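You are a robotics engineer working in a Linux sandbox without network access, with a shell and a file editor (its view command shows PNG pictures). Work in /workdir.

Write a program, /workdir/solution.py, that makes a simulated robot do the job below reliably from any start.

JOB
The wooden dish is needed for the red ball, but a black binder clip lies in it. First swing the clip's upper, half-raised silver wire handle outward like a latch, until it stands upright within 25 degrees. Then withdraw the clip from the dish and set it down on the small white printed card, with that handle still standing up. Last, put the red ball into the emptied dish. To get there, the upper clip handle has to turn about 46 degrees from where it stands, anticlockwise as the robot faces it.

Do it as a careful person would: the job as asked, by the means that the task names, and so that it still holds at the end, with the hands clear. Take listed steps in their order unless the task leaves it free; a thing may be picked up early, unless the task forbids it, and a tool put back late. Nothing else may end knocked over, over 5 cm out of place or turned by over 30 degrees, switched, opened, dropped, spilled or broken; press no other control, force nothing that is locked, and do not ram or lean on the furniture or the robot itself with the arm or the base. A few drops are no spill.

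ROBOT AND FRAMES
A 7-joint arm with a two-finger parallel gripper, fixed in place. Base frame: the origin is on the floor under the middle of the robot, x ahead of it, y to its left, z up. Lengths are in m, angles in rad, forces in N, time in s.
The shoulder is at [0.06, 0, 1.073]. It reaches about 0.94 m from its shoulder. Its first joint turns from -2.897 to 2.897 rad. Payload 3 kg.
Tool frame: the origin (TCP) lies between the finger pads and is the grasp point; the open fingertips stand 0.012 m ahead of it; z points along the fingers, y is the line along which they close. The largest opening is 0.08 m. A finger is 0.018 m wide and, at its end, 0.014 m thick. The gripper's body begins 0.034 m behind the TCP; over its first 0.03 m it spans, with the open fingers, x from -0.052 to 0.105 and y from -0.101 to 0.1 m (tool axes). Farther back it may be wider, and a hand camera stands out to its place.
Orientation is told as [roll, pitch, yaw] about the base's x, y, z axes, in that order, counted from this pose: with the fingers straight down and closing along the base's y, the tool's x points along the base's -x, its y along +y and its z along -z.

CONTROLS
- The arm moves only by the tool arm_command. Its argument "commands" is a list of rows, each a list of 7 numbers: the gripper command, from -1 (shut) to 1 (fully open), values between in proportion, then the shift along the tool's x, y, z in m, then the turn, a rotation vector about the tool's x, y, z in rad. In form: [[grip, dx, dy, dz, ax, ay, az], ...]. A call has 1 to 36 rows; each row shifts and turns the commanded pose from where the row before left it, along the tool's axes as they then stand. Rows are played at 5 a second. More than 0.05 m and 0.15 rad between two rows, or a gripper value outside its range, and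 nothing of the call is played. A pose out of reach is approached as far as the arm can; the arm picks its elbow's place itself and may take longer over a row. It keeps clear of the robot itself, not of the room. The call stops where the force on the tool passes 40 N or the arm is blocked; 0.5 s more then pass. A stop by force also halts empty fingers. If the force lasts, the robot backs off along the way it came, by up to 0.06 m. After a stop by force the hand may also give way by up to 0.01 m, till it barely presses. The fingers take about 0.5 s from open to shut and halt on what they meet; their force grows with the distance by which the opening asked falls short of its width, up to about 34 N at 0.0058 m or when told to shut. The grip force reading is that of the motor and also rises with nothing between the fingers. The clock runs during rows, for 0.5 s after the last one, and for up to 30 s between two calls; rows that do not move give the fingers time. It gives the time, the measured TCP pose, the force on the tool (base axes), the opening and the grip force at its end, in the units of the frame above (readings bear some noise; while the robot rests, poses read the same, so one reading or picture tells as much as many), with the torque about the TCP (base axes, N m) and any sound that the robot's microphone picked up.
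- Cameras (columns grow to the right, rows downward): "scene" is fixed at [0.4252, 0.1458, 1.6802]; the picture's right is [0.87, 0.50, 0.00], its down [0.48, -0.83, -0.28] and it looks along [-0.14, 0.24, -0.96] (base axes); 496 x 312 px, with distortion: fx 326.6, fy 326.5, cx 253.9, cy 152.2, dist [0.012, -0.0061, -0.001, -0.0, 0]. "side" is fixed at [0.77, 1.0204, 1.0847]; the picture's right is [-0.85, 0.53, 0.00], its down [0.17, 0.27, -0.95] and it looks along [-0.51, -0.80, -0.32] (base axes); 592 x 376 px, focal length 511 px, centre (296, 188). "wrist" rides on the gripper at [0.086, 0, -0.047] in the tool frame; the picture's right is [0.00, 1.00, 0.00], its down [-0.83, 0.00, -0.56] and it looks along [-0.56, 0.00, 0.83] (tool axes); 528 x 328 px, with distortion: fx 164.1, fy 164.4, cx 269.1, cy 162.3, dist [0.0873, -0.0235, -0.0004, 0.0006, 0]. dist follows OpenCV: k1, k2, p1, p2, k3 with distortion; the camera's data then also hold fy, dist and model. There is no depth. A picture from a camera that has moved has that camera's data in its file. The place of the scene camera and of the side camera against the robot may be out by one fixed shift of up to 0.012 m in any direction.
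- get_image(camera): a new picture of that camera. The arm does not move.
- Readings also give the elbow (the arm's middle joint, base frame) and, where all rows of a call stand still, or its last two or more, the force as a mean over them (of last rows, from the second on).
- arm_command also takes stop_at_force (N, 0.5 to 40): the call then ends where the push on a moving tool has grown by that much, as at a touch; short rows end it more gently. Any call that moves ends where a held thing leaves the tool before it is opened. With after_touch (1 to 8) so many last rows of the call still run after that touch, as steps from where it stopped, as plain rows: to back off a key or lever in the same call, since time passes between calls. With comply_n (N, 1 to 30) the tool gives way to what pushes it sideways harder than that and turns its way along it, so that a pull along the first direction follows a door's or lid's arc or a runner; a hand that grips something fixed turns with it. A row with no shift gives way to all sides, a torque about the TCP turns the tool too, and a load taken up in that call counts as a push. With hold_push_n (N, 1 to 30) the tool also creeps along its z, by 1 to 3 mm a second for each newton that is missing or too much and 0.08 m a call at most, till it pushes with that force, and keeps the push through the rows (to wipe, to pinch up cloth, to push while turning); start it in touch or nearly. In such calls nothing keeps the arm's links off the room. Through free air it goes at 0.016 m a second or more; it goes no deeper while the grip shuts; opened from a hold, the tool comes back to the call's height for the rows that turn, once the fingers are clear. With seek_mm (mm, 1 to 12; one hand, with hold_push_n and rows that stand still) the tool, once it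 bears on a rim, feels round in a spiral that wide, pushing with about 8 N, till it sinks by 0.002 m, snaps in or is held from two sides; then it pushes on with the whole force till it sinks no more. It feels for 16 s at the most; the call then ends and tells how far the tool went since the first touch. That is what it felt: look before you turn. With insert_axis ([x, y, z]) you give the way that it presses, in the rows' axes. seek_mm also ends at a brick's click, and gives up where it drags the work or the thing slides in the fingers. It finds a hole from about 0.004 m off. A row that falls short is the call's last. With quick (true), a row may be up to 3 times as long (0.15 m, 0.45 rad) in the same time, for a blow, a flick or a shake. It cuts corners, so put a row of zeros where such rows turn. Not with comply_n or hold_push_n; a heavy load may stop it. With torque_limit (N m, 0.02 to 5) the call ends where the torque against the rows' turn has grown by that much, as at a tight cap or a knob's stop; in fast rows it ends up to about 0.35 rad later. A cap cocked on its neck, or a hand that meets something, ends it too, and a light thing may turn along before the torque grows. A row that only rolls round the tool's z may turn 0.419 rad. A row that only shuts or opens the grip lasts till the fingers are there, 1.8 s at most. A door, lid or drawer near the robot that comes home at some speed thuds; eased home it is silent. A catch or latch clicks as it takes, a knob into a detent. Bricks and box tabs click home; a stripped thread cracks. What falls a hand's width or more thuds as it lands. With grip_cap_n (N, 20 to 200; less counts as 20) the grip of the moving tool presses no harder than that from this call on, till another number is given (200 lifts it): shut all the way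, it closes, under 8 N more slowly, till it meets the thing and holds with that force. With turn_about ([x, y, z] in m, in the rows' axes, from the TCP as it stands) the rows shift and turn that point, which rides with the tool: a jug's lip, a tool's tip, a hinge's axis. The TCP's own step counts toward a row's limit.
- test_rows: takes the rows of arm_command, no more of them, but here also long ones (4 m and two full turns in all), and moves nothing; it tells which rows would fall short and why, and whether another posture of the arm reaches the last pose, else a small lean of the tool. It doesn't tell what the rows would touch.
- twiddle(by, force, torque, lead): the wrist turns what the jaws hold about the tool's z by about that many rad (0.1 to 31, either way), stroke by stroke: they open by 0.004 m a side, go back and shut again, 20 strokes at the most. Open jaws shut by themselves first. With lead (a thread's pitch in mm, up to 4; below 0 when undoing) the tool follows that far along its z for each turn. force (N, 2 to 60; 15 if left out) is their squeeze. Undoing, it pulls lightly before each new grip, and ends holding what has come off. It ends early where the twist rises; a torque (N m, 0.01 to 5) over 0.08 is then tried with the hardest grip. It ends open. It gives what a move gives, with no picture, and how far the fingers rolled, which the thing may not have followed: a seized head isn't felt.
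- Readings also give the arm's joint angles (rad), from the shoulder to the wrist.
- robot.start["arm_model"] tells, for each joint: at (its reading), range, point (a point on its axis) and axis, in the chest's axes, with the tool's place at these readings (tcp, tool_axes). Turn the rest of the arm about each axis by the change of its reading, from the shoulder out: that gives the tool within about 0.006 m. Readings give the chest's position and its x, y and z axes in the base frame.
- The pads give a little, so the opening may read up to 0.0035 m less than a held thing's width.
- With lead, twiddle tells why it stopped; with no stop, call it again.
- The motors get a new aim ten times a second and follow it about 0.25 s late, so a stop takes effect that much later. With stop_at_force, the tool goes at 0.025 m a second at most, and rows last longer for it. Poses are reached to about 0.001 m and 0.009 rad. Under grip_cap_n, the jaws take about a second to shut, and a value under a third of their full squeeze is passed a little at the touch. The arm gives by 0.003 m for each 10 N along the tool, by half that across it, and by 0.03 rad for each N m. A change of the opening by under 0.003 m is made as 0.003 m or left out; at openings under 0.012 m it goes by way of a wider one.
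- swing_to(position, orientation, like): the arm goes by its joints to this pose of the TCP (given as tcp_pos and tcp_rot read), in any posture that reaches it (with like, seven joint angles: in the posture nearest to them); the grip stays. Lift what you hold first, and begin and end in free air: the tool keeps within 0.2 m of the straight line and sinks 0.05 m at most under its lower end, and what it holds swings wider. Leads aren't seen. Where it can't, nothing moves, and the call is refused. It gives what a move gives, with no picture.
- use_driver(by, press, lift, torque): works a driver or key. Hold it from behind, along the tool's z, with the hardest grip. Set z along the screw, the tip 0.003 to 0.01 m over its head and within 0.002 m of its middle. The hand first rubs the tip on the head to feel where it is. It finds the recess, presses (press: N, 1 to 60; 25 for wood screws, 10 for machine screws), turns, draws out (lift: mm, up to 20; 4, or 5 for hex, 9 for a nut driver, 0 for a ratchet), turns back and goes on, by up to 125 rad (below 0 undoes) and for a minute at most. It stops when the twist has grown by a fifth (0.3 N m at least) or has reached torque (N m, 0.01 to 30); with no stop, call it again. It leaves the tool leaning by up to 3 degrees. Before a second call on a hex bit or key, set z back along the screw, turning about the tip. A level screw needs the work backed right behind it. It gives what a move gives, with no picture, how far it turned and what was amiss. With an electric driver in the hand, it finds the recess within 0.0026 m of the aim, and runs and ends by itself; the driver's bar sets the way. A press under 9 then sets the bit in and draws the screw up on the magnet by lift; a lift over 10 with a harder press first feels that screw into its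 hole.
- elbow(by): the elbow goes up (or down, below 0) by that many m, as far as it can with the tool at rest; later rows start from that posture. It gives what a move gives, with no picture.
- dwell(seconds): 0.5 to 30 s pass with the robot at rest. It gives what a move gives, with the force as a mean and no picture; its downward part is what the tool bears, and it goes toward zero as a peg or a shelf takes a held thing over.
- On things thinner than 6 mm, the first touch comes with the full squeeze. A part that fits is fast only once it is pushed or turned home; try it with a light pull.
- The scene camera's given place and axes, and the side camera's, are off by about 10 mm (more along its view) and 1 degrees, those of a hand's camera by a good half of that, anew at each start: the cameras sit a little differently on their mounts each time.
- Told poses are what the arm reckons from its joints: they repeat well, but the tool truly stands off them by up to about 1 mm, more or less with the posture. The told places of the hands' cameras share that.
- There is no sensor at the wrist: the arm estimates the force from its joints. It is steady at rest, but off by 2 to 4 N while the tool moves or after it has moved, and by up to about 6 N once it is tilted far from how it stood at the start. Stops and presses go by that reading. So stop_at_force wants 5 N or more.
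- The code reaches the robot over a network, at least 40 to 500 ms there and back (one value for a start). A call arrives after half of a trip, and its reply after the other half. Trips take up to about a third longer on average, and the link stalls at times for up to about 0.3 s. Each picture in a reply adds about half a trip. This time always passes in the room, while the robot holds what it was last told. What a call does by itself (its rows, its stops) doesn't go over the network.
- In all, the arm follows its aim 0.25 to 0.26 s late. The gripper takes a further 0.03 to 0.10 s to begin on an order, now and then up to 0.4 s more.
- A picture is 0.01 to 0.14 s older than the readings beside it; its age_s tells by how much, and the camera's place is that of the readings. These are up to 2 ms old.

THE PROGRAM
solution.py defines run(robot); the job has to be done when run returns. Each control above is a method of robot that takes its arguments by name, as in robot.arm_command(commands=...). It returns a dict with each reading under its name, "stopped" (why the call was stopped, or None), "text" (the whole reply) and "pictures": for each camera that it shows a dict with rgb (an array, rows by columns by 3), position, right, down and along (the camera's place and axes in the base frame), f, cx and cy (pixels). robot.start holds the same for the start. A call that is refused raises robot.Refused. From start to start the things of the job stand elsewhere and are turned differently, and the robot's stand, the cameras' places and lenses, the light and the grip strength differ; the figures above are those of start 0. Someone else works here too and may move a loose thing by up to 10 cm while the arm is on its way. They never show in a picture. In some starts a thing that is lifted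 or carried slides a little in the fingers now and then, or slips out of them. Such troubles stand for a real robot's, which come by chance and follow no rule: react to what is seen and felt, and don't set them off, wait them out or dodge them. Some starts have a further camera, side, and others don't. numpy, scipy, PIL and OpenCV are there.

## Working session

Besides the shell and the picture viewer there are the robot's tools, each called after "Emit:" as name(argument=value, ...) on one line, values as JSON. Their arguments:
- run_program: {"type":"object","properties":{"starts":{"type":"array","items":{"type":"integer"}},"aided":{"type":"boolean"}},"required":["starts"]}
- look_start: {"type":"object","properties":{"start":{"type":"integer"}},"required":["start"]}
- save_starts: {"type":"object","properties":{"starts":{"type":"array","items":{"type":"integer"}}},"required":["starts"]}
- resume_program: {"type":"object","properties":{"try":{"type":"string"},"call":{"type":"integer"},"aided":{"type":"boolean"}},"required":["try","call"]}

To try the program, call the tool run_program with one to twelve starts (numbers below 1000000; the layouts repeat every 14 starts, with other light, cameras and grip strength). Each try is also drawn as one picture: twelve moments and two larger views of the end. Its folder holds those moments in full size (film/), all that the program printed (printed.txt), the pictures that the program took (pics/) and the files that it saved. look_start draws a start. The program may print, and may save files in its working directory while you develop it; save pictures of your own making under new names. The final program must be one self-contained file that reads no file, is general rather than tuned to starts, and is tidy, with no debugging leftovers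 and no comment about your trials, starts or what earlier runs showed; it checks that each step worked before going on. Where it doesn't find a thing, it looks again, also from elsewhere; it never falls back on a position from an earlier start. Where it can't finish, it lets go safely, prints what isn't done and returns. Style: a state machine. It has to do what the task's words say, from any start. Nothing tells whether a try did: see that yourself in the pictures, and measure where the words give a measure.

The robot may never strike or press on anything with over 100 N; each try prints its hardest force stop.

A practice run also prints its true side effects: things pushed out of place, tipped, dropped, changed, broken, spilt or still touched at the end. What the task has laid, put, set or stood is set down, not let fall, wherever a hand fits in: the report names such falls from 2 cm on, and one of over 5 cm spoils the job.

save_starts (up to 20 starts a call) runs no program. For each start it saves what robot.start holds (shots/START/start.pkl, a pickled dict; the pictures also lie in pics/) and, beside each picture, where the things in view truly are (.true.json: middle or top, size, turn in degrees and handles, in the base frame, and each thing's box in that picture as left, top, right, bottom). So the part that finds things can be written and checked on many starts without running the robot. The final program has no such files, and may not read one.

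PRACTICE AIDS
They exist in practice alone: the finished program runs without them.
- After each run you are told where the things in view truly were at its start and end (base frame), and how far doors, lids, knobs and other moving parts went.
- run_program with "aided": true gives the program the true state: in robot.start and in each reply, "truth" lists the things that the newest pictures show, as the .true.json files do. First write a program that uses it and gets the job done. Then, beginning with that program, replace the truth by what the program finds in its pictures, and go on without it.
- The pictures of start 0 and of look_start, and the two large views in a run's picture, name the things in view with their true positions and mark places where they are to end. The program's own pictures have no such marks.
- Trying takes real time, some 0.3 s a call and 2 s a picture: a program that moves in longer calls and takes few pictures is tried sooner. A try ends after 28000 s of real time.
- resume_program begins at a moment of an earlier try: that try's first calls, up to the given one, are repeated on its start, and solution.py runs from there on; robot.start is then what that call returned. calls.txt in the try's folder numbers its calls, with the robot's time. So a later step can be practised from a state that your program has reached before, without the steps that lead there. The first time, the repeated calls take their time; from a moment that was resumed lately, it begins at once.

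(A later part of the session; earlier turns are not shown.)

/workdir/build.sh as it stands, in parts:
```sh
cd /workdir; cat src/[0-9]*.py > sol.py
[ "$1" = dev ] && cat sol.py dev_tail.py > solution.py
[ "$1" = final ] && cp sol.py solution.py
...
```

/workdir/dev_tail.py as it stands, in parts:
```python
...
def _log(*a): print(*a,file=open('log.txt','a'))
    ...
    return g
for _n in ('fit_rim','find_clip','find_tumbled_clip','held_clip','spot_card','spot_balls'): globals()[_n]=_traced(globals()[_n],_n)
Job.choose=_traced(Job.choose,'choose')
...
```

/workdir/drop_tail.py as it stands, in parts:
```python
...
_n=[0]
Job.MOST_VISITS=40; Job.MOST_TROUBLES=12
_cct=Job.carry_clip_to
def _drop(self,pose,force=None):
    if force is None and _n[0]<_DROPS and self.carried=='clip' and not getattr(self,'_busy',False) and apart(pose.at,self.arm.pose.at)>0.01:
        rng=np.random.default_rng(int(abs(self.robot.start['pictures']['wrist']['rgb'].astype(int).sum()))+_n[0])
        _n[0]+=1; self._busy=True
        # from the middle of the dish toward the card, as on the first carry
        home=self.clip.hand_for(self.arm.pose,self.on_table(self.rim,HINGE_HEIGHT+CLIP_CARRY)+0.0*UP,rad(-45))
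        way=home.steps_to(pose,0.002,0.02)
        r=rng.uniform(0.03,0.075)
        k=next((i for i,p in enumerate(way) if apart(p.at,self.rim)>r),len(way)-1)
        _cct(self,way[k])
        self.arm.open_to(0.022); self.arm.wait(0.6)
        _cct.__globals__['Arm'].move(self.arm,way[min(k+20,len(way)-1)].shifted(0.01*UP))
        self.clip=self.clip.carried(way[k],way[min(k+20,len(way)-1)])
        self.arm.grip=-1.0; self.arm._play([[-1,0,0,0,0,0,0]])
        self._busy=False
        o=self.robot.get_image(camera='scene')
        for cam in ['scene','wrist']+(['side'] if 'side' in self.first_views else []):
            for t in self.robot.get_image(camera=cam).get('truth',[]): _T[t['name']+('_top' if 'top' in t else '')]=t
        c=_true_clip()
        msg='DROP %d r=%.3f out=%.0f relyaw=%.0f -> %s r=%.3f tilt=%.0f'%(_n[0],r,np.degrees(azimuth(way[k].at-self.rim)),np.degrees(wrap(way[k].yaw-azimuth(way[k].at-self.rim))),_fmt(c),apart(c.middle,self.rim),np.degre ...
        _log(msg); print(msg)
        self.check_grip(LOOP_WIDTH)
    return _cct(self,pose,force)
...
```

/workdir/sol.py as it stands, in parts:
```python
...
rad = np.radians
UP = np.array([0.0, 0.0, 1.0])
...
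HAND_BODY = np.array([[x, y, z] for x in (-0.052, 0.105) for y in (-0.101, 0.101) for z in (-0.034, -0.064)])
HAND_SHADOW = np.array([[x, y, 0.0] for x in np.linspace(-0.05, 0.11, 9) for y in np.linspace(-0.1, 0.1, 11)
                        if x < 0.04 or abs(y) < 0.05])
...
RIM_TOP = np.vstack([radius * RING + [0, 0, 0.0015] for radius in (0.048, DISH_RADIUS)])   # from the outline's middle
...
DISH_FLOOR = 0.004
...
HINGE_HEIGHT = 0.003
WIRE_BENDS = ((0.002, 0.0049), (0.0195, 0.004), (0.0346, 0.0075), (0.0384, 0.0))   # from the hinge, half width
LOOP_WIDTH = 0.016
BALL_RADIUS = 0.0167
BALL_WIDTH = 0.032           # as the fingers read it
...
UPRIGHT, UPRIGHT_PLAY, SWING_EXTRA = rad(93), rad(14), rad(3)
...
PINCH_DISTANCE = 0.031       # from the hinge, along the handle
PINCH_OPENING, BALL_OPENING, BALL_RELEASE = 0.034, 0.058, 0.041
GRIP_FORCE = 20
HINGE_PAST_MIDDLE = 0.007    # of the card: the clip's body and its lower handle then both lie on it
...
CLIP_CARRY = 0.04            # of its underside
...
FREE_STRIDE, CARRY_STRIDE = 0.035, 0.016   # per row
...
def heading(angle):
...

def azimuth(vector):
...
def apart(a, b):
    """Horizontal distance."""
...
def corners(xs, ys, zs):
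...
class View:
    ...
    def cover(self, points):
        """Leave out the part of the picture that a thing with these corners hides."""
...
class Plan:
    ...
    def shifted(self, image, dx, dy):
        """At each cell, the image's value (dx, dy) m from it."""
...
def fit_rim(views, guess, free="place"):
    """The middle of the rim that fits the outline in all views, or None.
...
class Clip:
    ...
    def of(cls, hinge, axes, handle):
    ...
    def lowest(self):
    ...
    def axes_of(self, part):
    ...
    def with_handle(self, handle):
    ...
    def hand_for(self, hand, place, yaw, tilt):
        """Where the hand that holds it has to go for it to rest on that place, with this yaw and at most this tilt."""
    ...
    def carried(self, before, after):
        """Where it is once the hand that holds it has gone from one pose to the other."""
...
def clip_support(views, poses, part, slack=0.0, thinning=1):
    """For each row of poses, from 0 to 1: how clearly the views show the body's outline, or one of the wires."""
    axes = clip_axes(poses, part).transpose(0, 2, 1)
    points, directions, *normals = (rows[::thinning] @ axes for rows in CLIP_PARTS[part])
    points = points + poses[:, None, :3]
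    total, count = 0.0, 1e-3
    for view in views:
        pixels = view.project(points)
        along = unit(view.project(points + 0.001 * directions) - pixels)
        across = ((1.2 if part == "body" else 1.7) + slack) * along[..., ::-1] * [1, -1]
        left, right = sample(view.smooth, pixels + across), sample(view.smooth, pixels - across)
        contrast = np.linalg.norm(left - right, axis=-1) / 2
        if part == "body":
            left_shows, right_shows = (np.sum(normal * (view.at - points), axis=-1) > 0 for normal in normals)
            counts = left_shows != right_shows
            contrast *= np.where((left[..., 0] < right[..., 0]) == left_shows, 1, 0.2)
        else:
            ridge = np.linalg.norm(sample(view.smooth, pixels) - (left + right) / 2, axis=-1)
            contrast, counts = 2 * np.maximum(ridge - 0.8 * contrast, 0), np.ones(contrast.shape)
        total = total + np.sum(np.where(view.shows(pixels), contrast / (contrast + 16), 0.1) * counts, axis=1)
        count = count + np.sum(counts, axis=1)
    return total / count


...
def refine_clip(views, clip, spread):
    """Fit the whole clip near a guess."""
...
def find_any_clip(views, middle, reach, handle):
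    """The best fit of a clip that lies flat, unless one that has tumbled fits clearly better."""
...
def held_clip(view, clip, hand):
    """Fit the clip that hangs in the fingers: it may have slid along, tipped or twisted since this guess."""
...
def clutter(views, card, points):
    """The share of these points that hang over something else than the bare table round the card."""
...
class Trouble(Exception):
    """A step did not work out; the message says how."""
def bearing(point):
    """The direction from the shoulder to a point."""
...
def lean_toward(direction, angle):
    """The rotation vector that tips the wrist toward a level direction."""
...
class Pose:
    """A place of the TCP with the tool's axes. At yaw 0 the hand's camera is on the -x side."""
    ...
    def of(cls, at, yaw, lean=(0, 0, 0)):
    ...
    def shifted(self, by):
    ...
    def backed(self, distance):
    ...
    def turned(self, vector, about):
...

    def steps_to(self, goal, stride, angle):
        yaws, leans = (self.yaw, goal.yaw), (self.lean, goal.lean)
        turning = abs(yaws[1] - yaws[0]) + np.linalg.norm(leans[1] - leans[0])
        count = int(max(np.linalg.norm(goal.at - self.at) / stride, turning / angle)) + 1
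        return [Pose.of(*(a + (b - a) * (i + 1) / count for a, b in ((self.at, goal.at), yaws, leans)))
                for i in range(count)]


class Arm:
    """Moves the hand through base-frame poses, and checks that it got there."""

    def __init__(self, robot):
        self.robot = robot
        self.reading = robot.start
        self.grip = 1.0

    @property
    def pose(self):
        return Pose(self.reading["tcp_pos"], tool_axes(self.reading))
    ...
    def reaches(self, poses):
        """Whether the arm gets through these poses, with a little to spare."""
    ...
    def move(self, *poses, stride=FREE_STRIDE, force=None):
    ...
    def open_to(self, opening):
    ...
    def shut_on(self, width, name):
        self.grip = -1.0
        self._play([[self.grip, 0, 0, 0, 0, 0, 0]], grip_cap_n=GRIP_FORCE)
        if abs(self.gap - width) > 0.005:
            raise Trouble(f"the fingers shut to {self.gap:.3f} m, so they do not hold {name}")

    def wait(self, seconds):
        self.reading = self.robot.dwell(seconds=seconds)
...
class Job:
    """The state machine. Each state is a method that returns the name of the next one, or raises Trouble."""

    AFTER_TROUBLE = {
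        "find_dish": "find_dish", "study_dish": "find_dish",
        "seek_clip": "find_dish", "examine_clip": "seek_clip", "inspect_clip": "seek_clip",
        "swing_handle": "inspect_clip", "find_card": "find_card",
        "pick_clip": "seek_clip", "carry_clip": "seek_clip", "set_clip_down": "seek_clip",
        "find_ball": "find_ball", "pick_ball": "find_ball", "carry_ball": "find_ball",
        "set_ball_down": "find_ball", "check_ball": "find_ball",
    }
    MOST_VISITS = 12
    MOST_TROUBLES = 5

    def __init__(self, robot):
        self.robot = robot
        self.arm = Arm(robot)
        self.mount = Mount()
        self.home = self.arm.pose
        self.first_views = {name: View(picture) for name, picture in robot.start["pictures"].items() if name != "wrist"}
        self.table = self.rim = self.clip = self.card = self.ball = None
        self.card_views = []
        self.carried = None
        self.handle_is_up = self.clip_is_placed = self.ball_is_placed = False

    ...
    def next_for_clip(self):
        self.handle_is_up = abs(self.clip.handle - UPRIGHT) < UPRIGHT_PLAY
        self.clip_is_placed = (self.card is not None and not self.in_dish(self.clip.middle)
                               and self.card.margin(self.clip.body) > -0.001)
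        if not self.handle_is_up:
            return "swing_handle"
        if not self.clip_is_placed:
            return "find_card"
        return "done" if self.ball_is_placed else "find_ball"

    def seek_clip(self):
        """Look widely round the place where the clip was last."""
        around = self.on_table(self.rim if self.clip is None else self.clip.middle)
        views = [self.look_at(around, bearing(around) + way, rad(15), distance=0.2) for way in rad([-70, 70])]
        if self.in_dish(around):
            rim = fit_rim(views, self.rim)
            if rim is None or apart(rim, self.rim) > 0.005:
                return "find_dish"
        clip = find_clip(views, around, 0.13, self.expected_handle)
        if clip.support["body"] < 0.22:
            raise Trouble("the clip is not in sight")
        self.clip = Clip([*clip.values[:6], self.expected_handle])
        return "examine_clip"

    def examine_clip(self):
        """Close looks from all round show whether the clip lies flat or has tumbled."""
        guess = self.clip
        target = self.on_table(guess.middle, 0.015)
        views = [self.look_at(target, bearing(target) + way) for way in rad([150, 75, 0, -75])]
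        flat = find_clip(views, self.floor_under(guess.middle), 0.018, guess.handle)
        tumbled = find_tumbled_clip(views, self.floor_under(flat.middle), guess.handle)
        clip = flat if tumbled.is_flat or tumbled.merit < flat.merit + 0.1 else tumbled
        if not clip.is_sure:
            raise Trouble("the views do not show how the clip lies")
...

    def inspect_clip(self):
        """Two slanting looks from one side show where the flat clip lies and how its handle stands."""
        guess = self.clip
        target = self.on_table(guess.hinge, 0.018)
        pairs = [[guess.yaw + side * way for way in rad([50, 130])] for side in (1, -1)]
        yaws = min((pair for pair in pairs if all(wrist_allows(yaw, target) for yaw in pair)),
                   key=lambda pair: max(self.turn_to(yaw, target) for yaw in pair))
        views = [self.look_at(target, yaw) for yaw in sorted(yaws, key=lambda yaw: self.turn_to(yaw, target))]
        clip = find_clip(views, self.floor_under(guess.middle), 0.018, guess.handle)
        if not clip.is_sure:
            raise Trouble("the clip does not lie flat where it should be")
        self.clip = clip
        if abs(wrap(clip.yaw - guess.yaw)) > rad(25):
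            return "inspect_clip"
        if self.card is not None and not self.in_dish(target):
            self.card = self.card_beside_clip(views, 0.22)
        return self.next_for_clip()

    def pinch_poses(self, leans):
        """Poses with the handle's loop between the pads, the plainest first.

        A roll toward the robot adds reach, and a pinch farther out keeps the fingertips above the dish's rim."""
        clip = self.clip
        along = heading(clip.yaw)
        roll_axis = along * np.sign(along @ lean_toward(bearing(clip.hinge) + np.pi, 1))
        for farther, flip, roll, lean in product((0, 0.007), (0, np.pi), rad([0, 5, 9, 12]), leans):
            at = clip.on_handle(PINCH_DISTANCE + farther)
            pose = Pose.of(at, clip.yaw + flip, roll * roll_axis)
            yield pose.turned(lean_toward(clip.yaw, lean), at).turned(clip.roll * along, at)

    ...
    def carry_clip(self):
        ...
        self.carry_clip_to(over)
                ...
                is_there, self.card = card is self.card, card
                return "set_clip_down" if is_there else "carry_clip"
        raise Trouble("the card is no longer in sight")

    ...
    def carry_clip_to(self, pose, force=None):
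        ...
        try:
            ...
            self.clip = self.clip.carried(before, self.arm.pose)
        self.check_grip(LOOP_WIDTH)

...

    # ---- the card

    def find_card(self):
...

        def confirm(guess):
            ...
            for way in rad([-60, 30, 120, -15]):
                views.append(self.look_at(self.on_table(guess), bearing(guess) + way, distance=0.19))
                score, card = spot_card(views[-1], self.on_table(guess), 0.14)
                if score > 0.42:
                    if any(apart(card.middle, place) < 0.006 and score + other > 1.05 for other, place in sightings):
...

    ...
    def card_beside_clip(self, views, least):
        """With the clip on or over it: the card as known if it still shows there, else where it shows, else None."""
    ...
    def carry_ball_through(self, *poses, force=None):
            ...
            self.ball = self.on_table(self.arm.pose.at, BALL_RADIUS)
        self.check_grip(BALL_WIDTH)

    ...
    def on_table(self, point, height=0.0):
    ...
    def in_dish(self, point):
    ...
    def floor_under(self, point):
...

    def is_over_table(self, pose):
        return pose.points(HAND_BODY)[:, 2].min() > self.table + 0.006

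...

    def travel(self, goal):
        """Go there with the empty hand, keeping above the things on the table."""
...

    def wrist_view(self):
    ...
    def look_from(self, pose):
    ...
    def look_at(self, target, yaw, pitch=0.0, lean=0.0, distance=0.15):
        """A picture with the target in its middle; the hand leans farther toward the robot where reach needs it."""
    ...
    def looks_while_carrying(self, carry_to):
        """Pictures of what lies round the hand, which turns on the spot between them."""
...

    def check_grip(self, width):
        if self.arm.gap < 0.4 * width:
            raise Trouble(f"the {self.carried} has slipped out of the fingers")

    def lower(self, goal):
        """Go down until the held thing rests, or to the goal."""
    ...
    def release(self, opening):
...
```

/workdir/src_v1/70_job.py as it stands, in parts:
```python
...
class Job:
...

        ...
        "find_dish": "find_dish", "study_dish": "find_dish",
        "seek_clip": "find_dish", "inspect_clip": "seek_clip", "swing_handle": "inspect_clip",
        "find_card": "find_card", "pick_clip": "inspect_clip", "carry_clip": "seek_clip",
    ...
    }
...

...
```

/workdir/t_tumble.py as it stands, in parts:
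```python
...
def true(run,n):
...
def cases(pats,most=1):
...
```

```bash
cd /workdir && python3 - <<'EOF'
p='src/30_clip.py'; s=open(p).read()
s=s.replace('''        count = count + np.sum(counts, axis=1)
    return total / count
''','''        count = count + np.sum(counts, axis=1)
    return total / count * (poses[:, 6] > rad(12))
''')
open(p,'w').write(s)

p='src/10_view.py'; s=open(p).read()
s=s.replace('''HAND_SHADOW = np.array([[x, y, 0.0] for x''','''FINGER_STEPS = ((0.014, 0.012), (0.021, -0.012))   # a finger's thickness, and up to which z
HAND_SHADOW = np.array([[x, y, -0.034] for x''')
s=s.replace('''LOOP_WIDTH = 0.016
''','''LOOP_WIDTH, WIRE_WIDTH = 0.016, 0.002
''')
s=s.replace('''PINCH_OPENING, BALL_OPENING, BALL_RELEASE = 0.034, 0.058, 0.041
''','''PINCH_PLAY = 0.018           # by so much the fingers open wider than what they pinch
PINCH_OPENING, BALL_OPENING, BALL_RELEASE = LOOP_WIDTH + PINCH_PLAY, 0.058, 0.041
''')
open(p,'w').write(s)

p='src/60_arm.py'; s=open(p).read()
s=s.replace('''    def steps_to(self''','''    def local(self, points):
        return (points - self.at) @ self.axes

    def steps_to(self''')
s=s.replace('''class Arm:
''','''def hand_parts(opening):
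    """The corners of the boxes that the gripper's body and its fingers fill, each with the room that it wants."""
    fingers = [corners((-0.009, 0.009), (-opening / 2 - thickness, opening / 2 + thickness), (end,))
               for thickness, end in FINGER_STEPS]
    return [(HAND_BODY, 0.006), *((finger, 0.0015) for finger in fingers)]


def hand_meets(points, opening):
    """Whether the hand meets any of these points, given in its axes, on its way in along the tool."""
    for part, room in hand_parts(opening):
        beside = (points[:, :2] < part.min(axis=0)[:2] - room) | (points[:, :2] > part.max(axis=0)[:2] + room)
        if np.any(~beside.any(axis=1) & (points[:, 2] < part[:, 2].max() + room)):
            return True
    return False


class Arm:
''')
s=s.replace('''        self.grip = 1.0

''','''        self.grip = 1.0
        self.held_width = None

''')
s=s.replace('''            raise Trouble(f"the fingers shut to {self.gap:.3f} m, so they do not hold {name}")
''','''            raise Trouble(f"the fingers shut to {self.gap:.3f} m, so they do not hold {name}")
        self.held_width = width
''')
open(p,'w').write(s)

p='src/70_job.py'; s=open(p).read()
s=s.replace('''"seek_clip": "find_dish", "examine_clip": "seek_clip", "inspect_clip": "seek_clip",''','''"seek_clip": "find_dish", "inspect_clip": "seek_clip",''')
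s=s.replace('''        if not self.clip_is_placed:
            return "find_card"
''','''        if not self.clip_is_placed:
            return "find_card" if self.card is None else "pick_clip"
''')
a=s.index('    def seek_clip(self):'); b=s.index('    def inspect_clip(self):')
s=s[:a]+'''    def seek_clip(self):
        """Look from all round where the clip was last, and then back along its way from the dish."""
        last = self.rim if self.clip is None else self.clip.middle
        for share in (0, 0.5, 1):
            around = last + share * (self.rim - last)
            for _ in range(3):
                target = self.on_table(around, 0.015)
                views = [self.look_at(target, bearing(target) + rad(way - 30 * share), distance=0.16)
                         for way in (150, 75, 0, -70)]
                if self.in_dish(around):
                    rim = fit_rim(views, self.rim)
                    if rim is None or apart(rim, self.rim) > 0.005:
                        return "find_dish"
                clip = find_any_clip(views, self.floor_under(around), 0.13, self.expected_handle)
                if clip.is_sure and apart(clip.middle, around) < 0.025:
                    self.clip = clip
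                    return "inspect_clip" if clip.is_flat else "find_card" if self.card is None else "pick_clip"
                if clip.support["body"] < 0.25:
                    break
                around = clip.middle
        raise Trouble("the clip is not in sight")

'''+s[b:]
a=s.index('    def pinch_poses(self'); b=s.index('    # ---- the card')
s=s[:a]+'''    def pinch_poses(self, at, closing, leans):
        """Poses at this point with the fingers closing that way, the plainest first.

        A roll toward the robot adds reach, and a hand drawn back a little keeps its fingertips off floor and rim."""
        yaw = azimuth(closing) - np.pi / 2
        along = heading(yaw)
        roll_axis = along * np.sign(along @ lean_toward(bearing(at) + np.pi, 1))
        for back, flip, roll, lean in product((0, 0.004, 0.008), (0, np.pi), rad([0, 5, 9, 12]), leans):
            pose = Pose.of(at, yaw + flip, roll * roll_axis).turned(lean_toward(yaw, lean), at)
            yield pose.turned(np.arcsin(closing[2]) * along, at).backed(back)

    def pinch_handle(self, pose, width):
        self.arm.open_to(width + PINCH_PLAY)
        seen = refine_clip([self.look_from(pose.backed(0.05))], self.clip, [0.002, 0.002, 0, 0.03, 0, 0, 0])
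        if seen.support["body"] < 0.25 or seen.merit < 0.75 or apart(seen.hinge, self.clip.hinge) > 0.003:
            raise Trouble("the clip is no longer where it was")
        self.arm.move(pose, stride=0.005, force=12)
        self.arm.shut_on(width, "the handle's loop")

    def swing_handle(self):
        """Pinch the loop across its width and turn the hand about the clip's hinge."""
        clip = self.clip
        swing = UPRIGHT + SWING_EXTRA * np.sign(UPRIGHT - clip.handle) - clip.handle

        def stroke(pinch):
            return [pinch.turned(lean_toward(clip.yaw, -angle), clip.hinge) for angle in np.linspace(0, swing, 12)]
        along, side, _ = clip.axes_of("upper").T
        pinches = self.pinch_poses(clip.hinge + PINCH_DISTANCE * along, side, swing - rad([9, 4, 16, 25]))
        poses = self.choose("the handle", map(stroke, pinches))
        self.pinch_handle(poses[0], LOOP_WIDTH)
        self.arm.move(*poses[1:], force=18)
        self.clip = clip.with_handle(clip.handle + swing)
        self.release(PINCH_OPENING)
        return "inspect_clip"

    def clip_pinches(self):
        """Poses that take either handle, across its loop or flat on it, and meet nothing else: (pose, width)."""
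        clip = self.clip
        leans = [0] if clip.is_flat else rad([0, 12, -12, 24, -24, 36, -36])
        for part, distance in product(("upper", "lower"), (PINCH_DISTANCE, 0.025, 0.019)):
            along, side, normal = clip.axes_of(part).T
            for closing, width in ((side, LOOP_WIDTH), (normal, WIRE_WIDTH)):
                if abs(closing[2]) > 0.6 or (width == LOOP_WIDTH and distance < PINCH_DISTANCE):
                    continue
                for pose in self.pinch_poses(clip.hinge + distance * along, closing, leans):
                    points = pose.local(clip.points)
                    others = points[abs(points[:, 1]) > width / 2 + 0.003]
                    if self.is_clear(pose, width + PINCH_PLAY) and not hand_meets(others, width + PINCH_PLAY):
                        yield pose, width

    def tilt_left(self, hand):
        """How far the clip still tilts when this hand sets it down as level as the table lets it."""
        for tilt in rad([0, 20, 35, 50, 70, 90, 110]):
            pose = self.clip.hand_for(hand, self.table * UP, self.clip.yaw, tilt)
            if self.is_over_table(pose, PINCH_OPENING) and pose.points(HAND_BODY)[:, 2].min() > self.table + 0.015:
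                return tilt
        return np.pi

    def pick_clip(self):
        """Lift the clip by a handle; if it has tumbled, with the pinch that lets the hand right it best."""
        pinches = sorted(self.clip_pinches(), key=lambda pinch: self.tilt_left(pinch[0]))
        pose, width = next((pinch for pinch in pinches if self.arm.reaches([pinch[0]])), (None, None))
        if pose is None:
            raise Trouble("the hand cannot get at the clip")
        self.pinch_handle(pose, width)
        self.carried, self.clip_is_placed = "clip", False
        self.carry_clip_to(self.arm.pose.shifted((self.table + CLIP_CARRY - self.clip.lowest) * UP), force=15)
        self.look_at_held_clip()
        return "carry_clip"

    def carry_clip(self):
        """Bring the clip over the card, and see that the card is still there."""
        tilt = self.tilt_left(self.arm.pose)
        yaws = sorted(self.card.yaw + rad(np.arange(0, 360, 15)), key=lambda yaw: self.awkwardness(yaw, tilt))
        ways = ([self.over_card(yaw, CLIP_CARRY, np.pi), self.over_card(yaw, 0, tilt)] for yaw in yaws)
        over, _ = self.choose("the card", ways)
        self.carry_clip_to(over)
        self.look_at_held_clip()
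        for view in self.looks_while_carrying(self.carry_clip_to):
            card = self.card_beside_clip([view], 0.4)
            if card is not None:
                is_there, self.card = card is self.card, card
                return "set_clip_down" if is_there and apart(self.arm.pose.axes[:, 1], over.axes[:, 1]) < 0.1 else "carry_clip"
        self.card = None
        raise Trouble("the card is no longer in sight")

    def set_clip_down(self):
        """Level the clip as far as the hand can; what tilt is left, it settles by itself."""
        yaw, tilt = self.clip.yaw, self.tilt_left(self.arm.pose)
        if not self.clip.is_flat:
            self.carry_clip_to(self.over_card(yaw, CLIP_CARRY, tilt), force=12)
        self.carry_clip_to(self.over_card(yaw, 0.018, tilt), force=12)
        self.look_at_held_clip()
        self.lower(self.over_card(yaw, 0, tilt))
        self.release(self.arm.held_width + PINCH_PLAY)
        return "inspect_clip" if self.clip.is_flat else "seek_clip"

    def over_card(self, yaw, height, tilt):
        """The hand's pose that holds the clip at this yaw, so high over the card, and with at most this tilt."""
        place = self.on_table(self.card.middle, height) + HINGE_PAST_MIDDLE * heading(yaw)
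        return self.clip.hand_for(self.arm.pose, place, yaw, tilt)

    def awkwardness(self, yaw, tilt):
        """Lowest where the clip lies along the card, the hand hangs over bare table, and little turning is needed."""
        hand = self.over_card(yaw, 0, tilt)
        crowding = clutter(self.card_views, self.card, hand.points(HAND_SHADOW))
        return abs(np.sin(yaw - self.card.yaw)) + 6 * crowding + 0.1 * abs(hand.yaw - self.arm.pose.yaw)

    def carry_clip_to(self, pose, force=None):
        before = self.arm.pose
        try:
            self.arm.move(pose, stride=CARRY_STRIDE, force=force)
        finally:
            self.clip = self.clip.carried(before, self.arm.pose)
        self.check_grip()

    def look_at_held_clip(self):
        """The clip may slide in the fingers: measure how it hangs now."""
        seen = held_clip(self.wrist_view(), self.clip, self.arm.pose)
        has_slid = (np.linalg.norm(seen.hinge - self.clip.hinge) > 0.0035
                    or seen.axes[:, 2] @ self.clip.axes[:, 2] < np.cos(rad(6)))
        if has_slid and seen.support["body"] > 0.35:
            self.clip = seen

'''+s[b:]
s=s.replace('self.check_grip(BALL_WIDTH)','self.check_grip()')
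s=s.replace('''    def check_grip(self, width):
        if self.arm.gap < 0.4 * width:''','''    def check_grip(self):
        if self.arm.gap < self.arm.held_width / 2 - 0.002:''')
a=s.index('    def is_over_table(self'); b=s.index('    def travel(self')
s=s[:a]+'''    def is_over_table(self, pose, opening):
        return all(pose.points(part)[:, 2].min() > self.table + room for part, room in hand_parts(opening))

    def is_clear(self, pose, opening):
        """Whether the hand keeps off the table, the dish's floor and its rim."""
        over_floor = pose.shifted(-DISH_FLOOR * UP) if self.in_dish(pose.at) else pose
        return self.is_over_table(over_floor, opening) and not hand_meets(pose.local(self.rim + RIM_TOP), opening)

    def choose(self, name, options, opening=PINCH_OPENING):
        """The first list of poses that the hand can take."""
        for poses in options:
            if all(self.is_clear(pose, opening) for pose in poses) and self.arm.reaches(poses):
                return poses
        raise Trouble(f"{name} is out of reach")

'''+s[b:]
open(p,'w').write(s)
EOF
sh build.sh; grep -n "on_handle\|\.pitch\|\.roll\b" sol.py
```

```text
266:    along = unit(np.roll(pixels, -1, axis=0) - np.roll(pixels, 1, axis=0))
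407:        for edge in zip(face, np.roll(face, -1)):
```

```bash
cd /workdir && python3 - <<'EOF'
p='src/60_arm.py'; s=open(p).read()
a=s.index('def hand_parts(opening)'); b=s.index('class Arm:')
s=s[:a]+'''def finger_boxes(opening):
    return [corners((-0.009, 0.009), (-opening / 2 - thickness, opening / 2 + thickness), (end,))
            for thickness, end in FINGER_STEPS]


def hand_meets(points, opening, between=0.0):
    """Whether the hand meets any of these points on its way in along the tool.

    They are given in its axes; those within a slab of that thickness pass between the fingers."""
    def meets(box, points, room):
        beside = (points[:, :2] < box.min(axis=0)[:2] - room) | (points[:, :2] > box.max(axis=0)[:2] + room)
        return np.any(~beside.any(axis=1) & (points[:, 2] < box[:, 2].max() + room))
    outer = points[abs(points[:, 1]) >= between / 2]
    return meets(HAND_BODY, points, 0.005) or any(meets(box, outer, 0.002) for box in finger_boxes(opening))


'''+s[b:]
s=s.replace('''    def local(self, points):''','''    def lowest(self, local):
        return self.points(np.vstack(local))[:, 2].min()

    def local(self, points):''')
open(p,'w').write(s)
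p='src/70_job.py'; s=open(p).read()
a=s.index('    def is_over_table(self'); b=s.index('    def choose(self')
s=s[:a]+'''    def is_over_table(self, pose, opening, room=0.006):
        """Whether the gripper's body has so much room over the table, and the fingertips keep off the floor."""
        return (pose.lowest(HAND_BODY) > self.table + room
                and pose.lowest(finger_boxes(opening)) > self.floor_under(pose.at)[2] + 0.0015)

    def is_clear(self, pose, opening):
        return self.is_over_table(pose, opening) and not hand_meets(pose.local(self.rim + RIM_TOP), opening)

'''+s[b:]
s=s.replace('''                    points = pose.local(clip.points)
                    others = points[abs(points[:, 1]) > width / 2 + 0.003]
                    if self.is_clear(pose, width + PINCH_PLAY) and not hand_meets(others, width + PINCH_PLAY):
''','''                    opening = width + PINCH_PLAY
                    if self.is_clear(pose, opening) and not hand_meets(pose.local(clip.points), opening, width + 0.006):
''')
s=s.replace("leans = [0] if clip.is_flat else rad([0, 12, -12, 24, -24, 36, -36])","leans = rad([0, 12, -12] if clip.is_flat else [0, 12, -12, 24, -24, 36, -36])")
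s=s.replace('''            pose = self.clip.hand_for(hand, self.table * UP, self.clip.yaw, tilt)
            if self.is_over_table(pose, PINCH_OPENING) and pose.points(HAND_BODY)[:, 2].min() > self.table + 0.015:
''','''            if self.is_over_table(self.clip.hand_for(hand, self.table * UP, 0, tilt), PINCH_OPENING, 0.015):
''')
s=s.replace('''        over, _ = self.choose("the card", ways)
        self.carry_clip_to(over)
''','''        over, _ = self.choose("the card", ways)
        self.carry_clip_to(over)
        self.goal_yaw = self.clip.yaw
''')
s=s.replace('''"set_clip_down" if is_there and apart(self.arm.pose.axes[:, 1], over.axes[:, 1]) < 0.1 else "carry_clip"''','''"set_clip_down" if is_there else "carry_clip"''')
s=s.replace('''        yaw, tilt = self.clip.yaw, self.tilt_left(self.arm.pose)
        if not self.clip.is_flat:
            self.carry_clip_to(self.over_card(yaw, CLIP_CARRY, tilt), force=12)
''','''        yaw, tilt = self.goal_yaw, self.tilt_left(self.arm.pose)
        self.carry_clip_to(self.over_card(yaw, CLIP_CARRY, tilt))
''')
s=s.replace("self.table = self.rim = self.clip = self.card = self.ball = None","self.table = self.rim = self.clip = self.card = self.ball = self.goal_yaw = None")
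s=s.replace('''                views.append(self.look_at(self.on_table(guess), bearing(guess) + way, distance=0.19))
''','''                views.append(self.look_at(self.on_table(guess), bearing(guess) + way, distance=0.19))
                views[-1].cover(self.clip.body)
''')
open(p,'w').write(s)
s=open('dev_tail.py').read()
s=s.replace("'find_clip','find_tumbled_clip',","'find_clip','find_tumbled_clip',")
open('dev_tail.py','w').write(s)
EOF
sh build.sh
cat > t_pinch.py <<'EOF'
import sys,sol,numpy as np,time
from t_tumble import *
from sol import *
class R: start={'tcp_pos':[0,.5,1],'tcp_rot':[0,0,0],'pictures':{}}
for run,st,ns,table in cases(sys.argv[1:]):
    if st!='seek_clip': continue
    j=Job(R()); j.table=0.75; j.clip=true(run,ns[-1])
    l=[x for x in open(f'runs/{run}/log.txt') if 'fit_rim [' in x][1]; j.rim=np.array(l.split('[')[1].split(']')[0].split(),float)
    t=time.time(); P=sorted(j.clip_pinches(),key=lambda p:j.tilt_left(p[0]))
    print(run,ns[0],'tilt %.0f r %.3f'%(np.degrees(j.clip.tilt),apart(j.clip.middle,j.rim)),len(P),'%.1fs'%(time.time()-t))
    for p,w in P[:2]:
        d=p.at-j.clip.hinge
        print('    w',w,'left %.0f'%np.degrees(j.tilt_left(p)),'lean',np.round(np.degrees(p.lean[:2])),'yaw %.0f'%np.degrees(p.yaw),'upper %.3f lower %.3f'%(d@j.clip.axes_of('upper')[:,0],d@j.clip.axes[:,0]))
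EOF
python3 t_pinch.py 012
```

```text
012_start0 13 tilt 2 r 0.080 114 0.1s
    w 0.016 left 0 lean [ 5. -2.] yaw -23 upper 0.039 lower -0.002
    w 0.016 left 0 lean [ 8. -4.] yaw -23 upper 0.039 lower -0.002
012_start0 25 tilt 102 r 0.016 48 0.1s
    w 0.002 left 90 lean [-6.  2.] yaw -18 upper -0.003 lower 0.024
    w 0.002 left 90 lean [-10.  -9.] yaw -16 upper -0.003 lower 0.023
012_start2 13 tilt 1 r 0.087 216 0.1s
    w 0.016 left 0 lean [ 0. -0.] yaw 283 upper 0.031 lower -0.004
    w 0.016 left 0 lean [12.  3.] yaw 283 upper 0.031 lower -0.004
012_start2 25 tilt 48 r 0.073 222 0.1s
    w 0.016 left 0 lean [-0.  0.] yaw 96 upper 0.031 lower -0.002
    w 0.016 left 0 lean [12.  1.] yaw 96 upper 0.031 lower -0.002
012_start2 35 tilt 102 r 0.024 92 0.2s
    w 0.002 left 50 lean [1. 7.] yaw 266 upper 0.029 lower -0.002
    w 0.002 left 50 lean [0. 2.] yaw 266 upper 0.029 lower -0.003
012_start3 9 tilt 0 r 0.025 230 0.1s
    w 0.016 left 0 lean [-0.  0.] yaw -45 upper 0.031 lower -0.003
    w 0.016 left 0 lean [8. 9.] yaw -45 upper 0.031 lower -0.003
012_start3 21 tilt 90 r 0.072 533 0.5s
    w 0.016 left 20 lean [  6. -23.] yaw 13 upper 0.031 lower -0.004
    w 0.016 left 20 lean [  6. -23.] yaw 13 upper 0.032 lower -0.000
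012_start3 31 tilt 30 r 0.020 46 0.1s
    w 0.016 left 0 lean [ 0. -0.] yaw -19 upper 0.034 lower -0.003
    w 0.016 left 0 lean [ 4. 11.] yaw -19 upper 0.033 lower -0.003
012_start3 41 tilt 1 r 0.021 146 0.1s
    w 0.016 left 0 lean [ 0. -0.] yaw -30 upper 0.031 lower -0.005
    w 0.016 left 0 lean [ 6. 10.] yaw -30 upper 0.031 lower -0.005
012_start3 53 tilt 90 r 0.067 523 0.5s
    w 0.016 left 20 lean [  6. -23.] yaw 14 upper 0.032 lower -0.003
    w 0.016 left 20 lean [  3. -12.] yaw 14 upper 0.031 lower 0.001
012_start4 13 tilt 3 r 0.073 158 0.1s
    w 0.016 left 0 lean [ 3. -4.] yaw -56 upper 0.039 lower -0.003
    w 0.016 left 0 lean [ 5. -7.] yaw -56 upper 0.039 lower -0.003
012_start5 13 tilt 90 r 0.091 516 0.5s
    w 0.016 left 20 lean [-32.  17.] yaw 241 upper 0.001 lower 0.037
    w 0.016 left 35 lean [-11.   6.] yaw 241 upper -0.003 lower 0.031
012_start6 13 tilt 90 r 0.067 508 0.4s
    w 0.016 left 20 lean [-13. -20.] yaw -32 upper 0.031 lower -0.004
    w 0.016 left 20 lean [-13. -20.] yaw -32 upper 0.032 lower -0.001
```

```bash
cd /workdir && sed -i 's/Job.MOST_VISITS=40; Job.MOST_TROUBLES=12/Job.MOST_VISITS=20; Job.MOST_TROUBLES=5/' drop_tail.py && python3 - <<'EOF'
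s=open('/workdir/drop_tail.py').read()
s=s.replace("and apart(pose.at,self.arm.pose.at)>0.01:","and apart(pose.at,self.arm.pose.at)>0.01 and self.clip.is_flat and self.arm.held_width>0.01:")
s=s.replace("home=self.clip.hand_for(self.arm.pose,self.on_table(self.rim,HINGE_HEIGHT+CLIP_CARRY)+0.0*UP,rad(-45))","home=self.clip.hand_for(self.arm.pose,self.on_table(self.rim,CLIP_CARRY),rad(-45),0)")
s=s.replace("self.check_grip(LOOP_WIDTH)","self.check_grip()")
s=s.replace("r=rng.uniform(0.03,0.075)","r=rng.uniform(0.028,0.07)")
s=s.replace("_log(msg); print(msg)","_log(msg); print('DROP %d r=%.3f tilt=%.0f'%(_n[0],apart(c.middle,self.rim),np.degrees(c.tilt)))")
open('/workdir/drop_tail.py','w').write(s)
EOF
cat sol.py dev_tail.py drop_tail.py > solution.py
```

```text
(no output)
```

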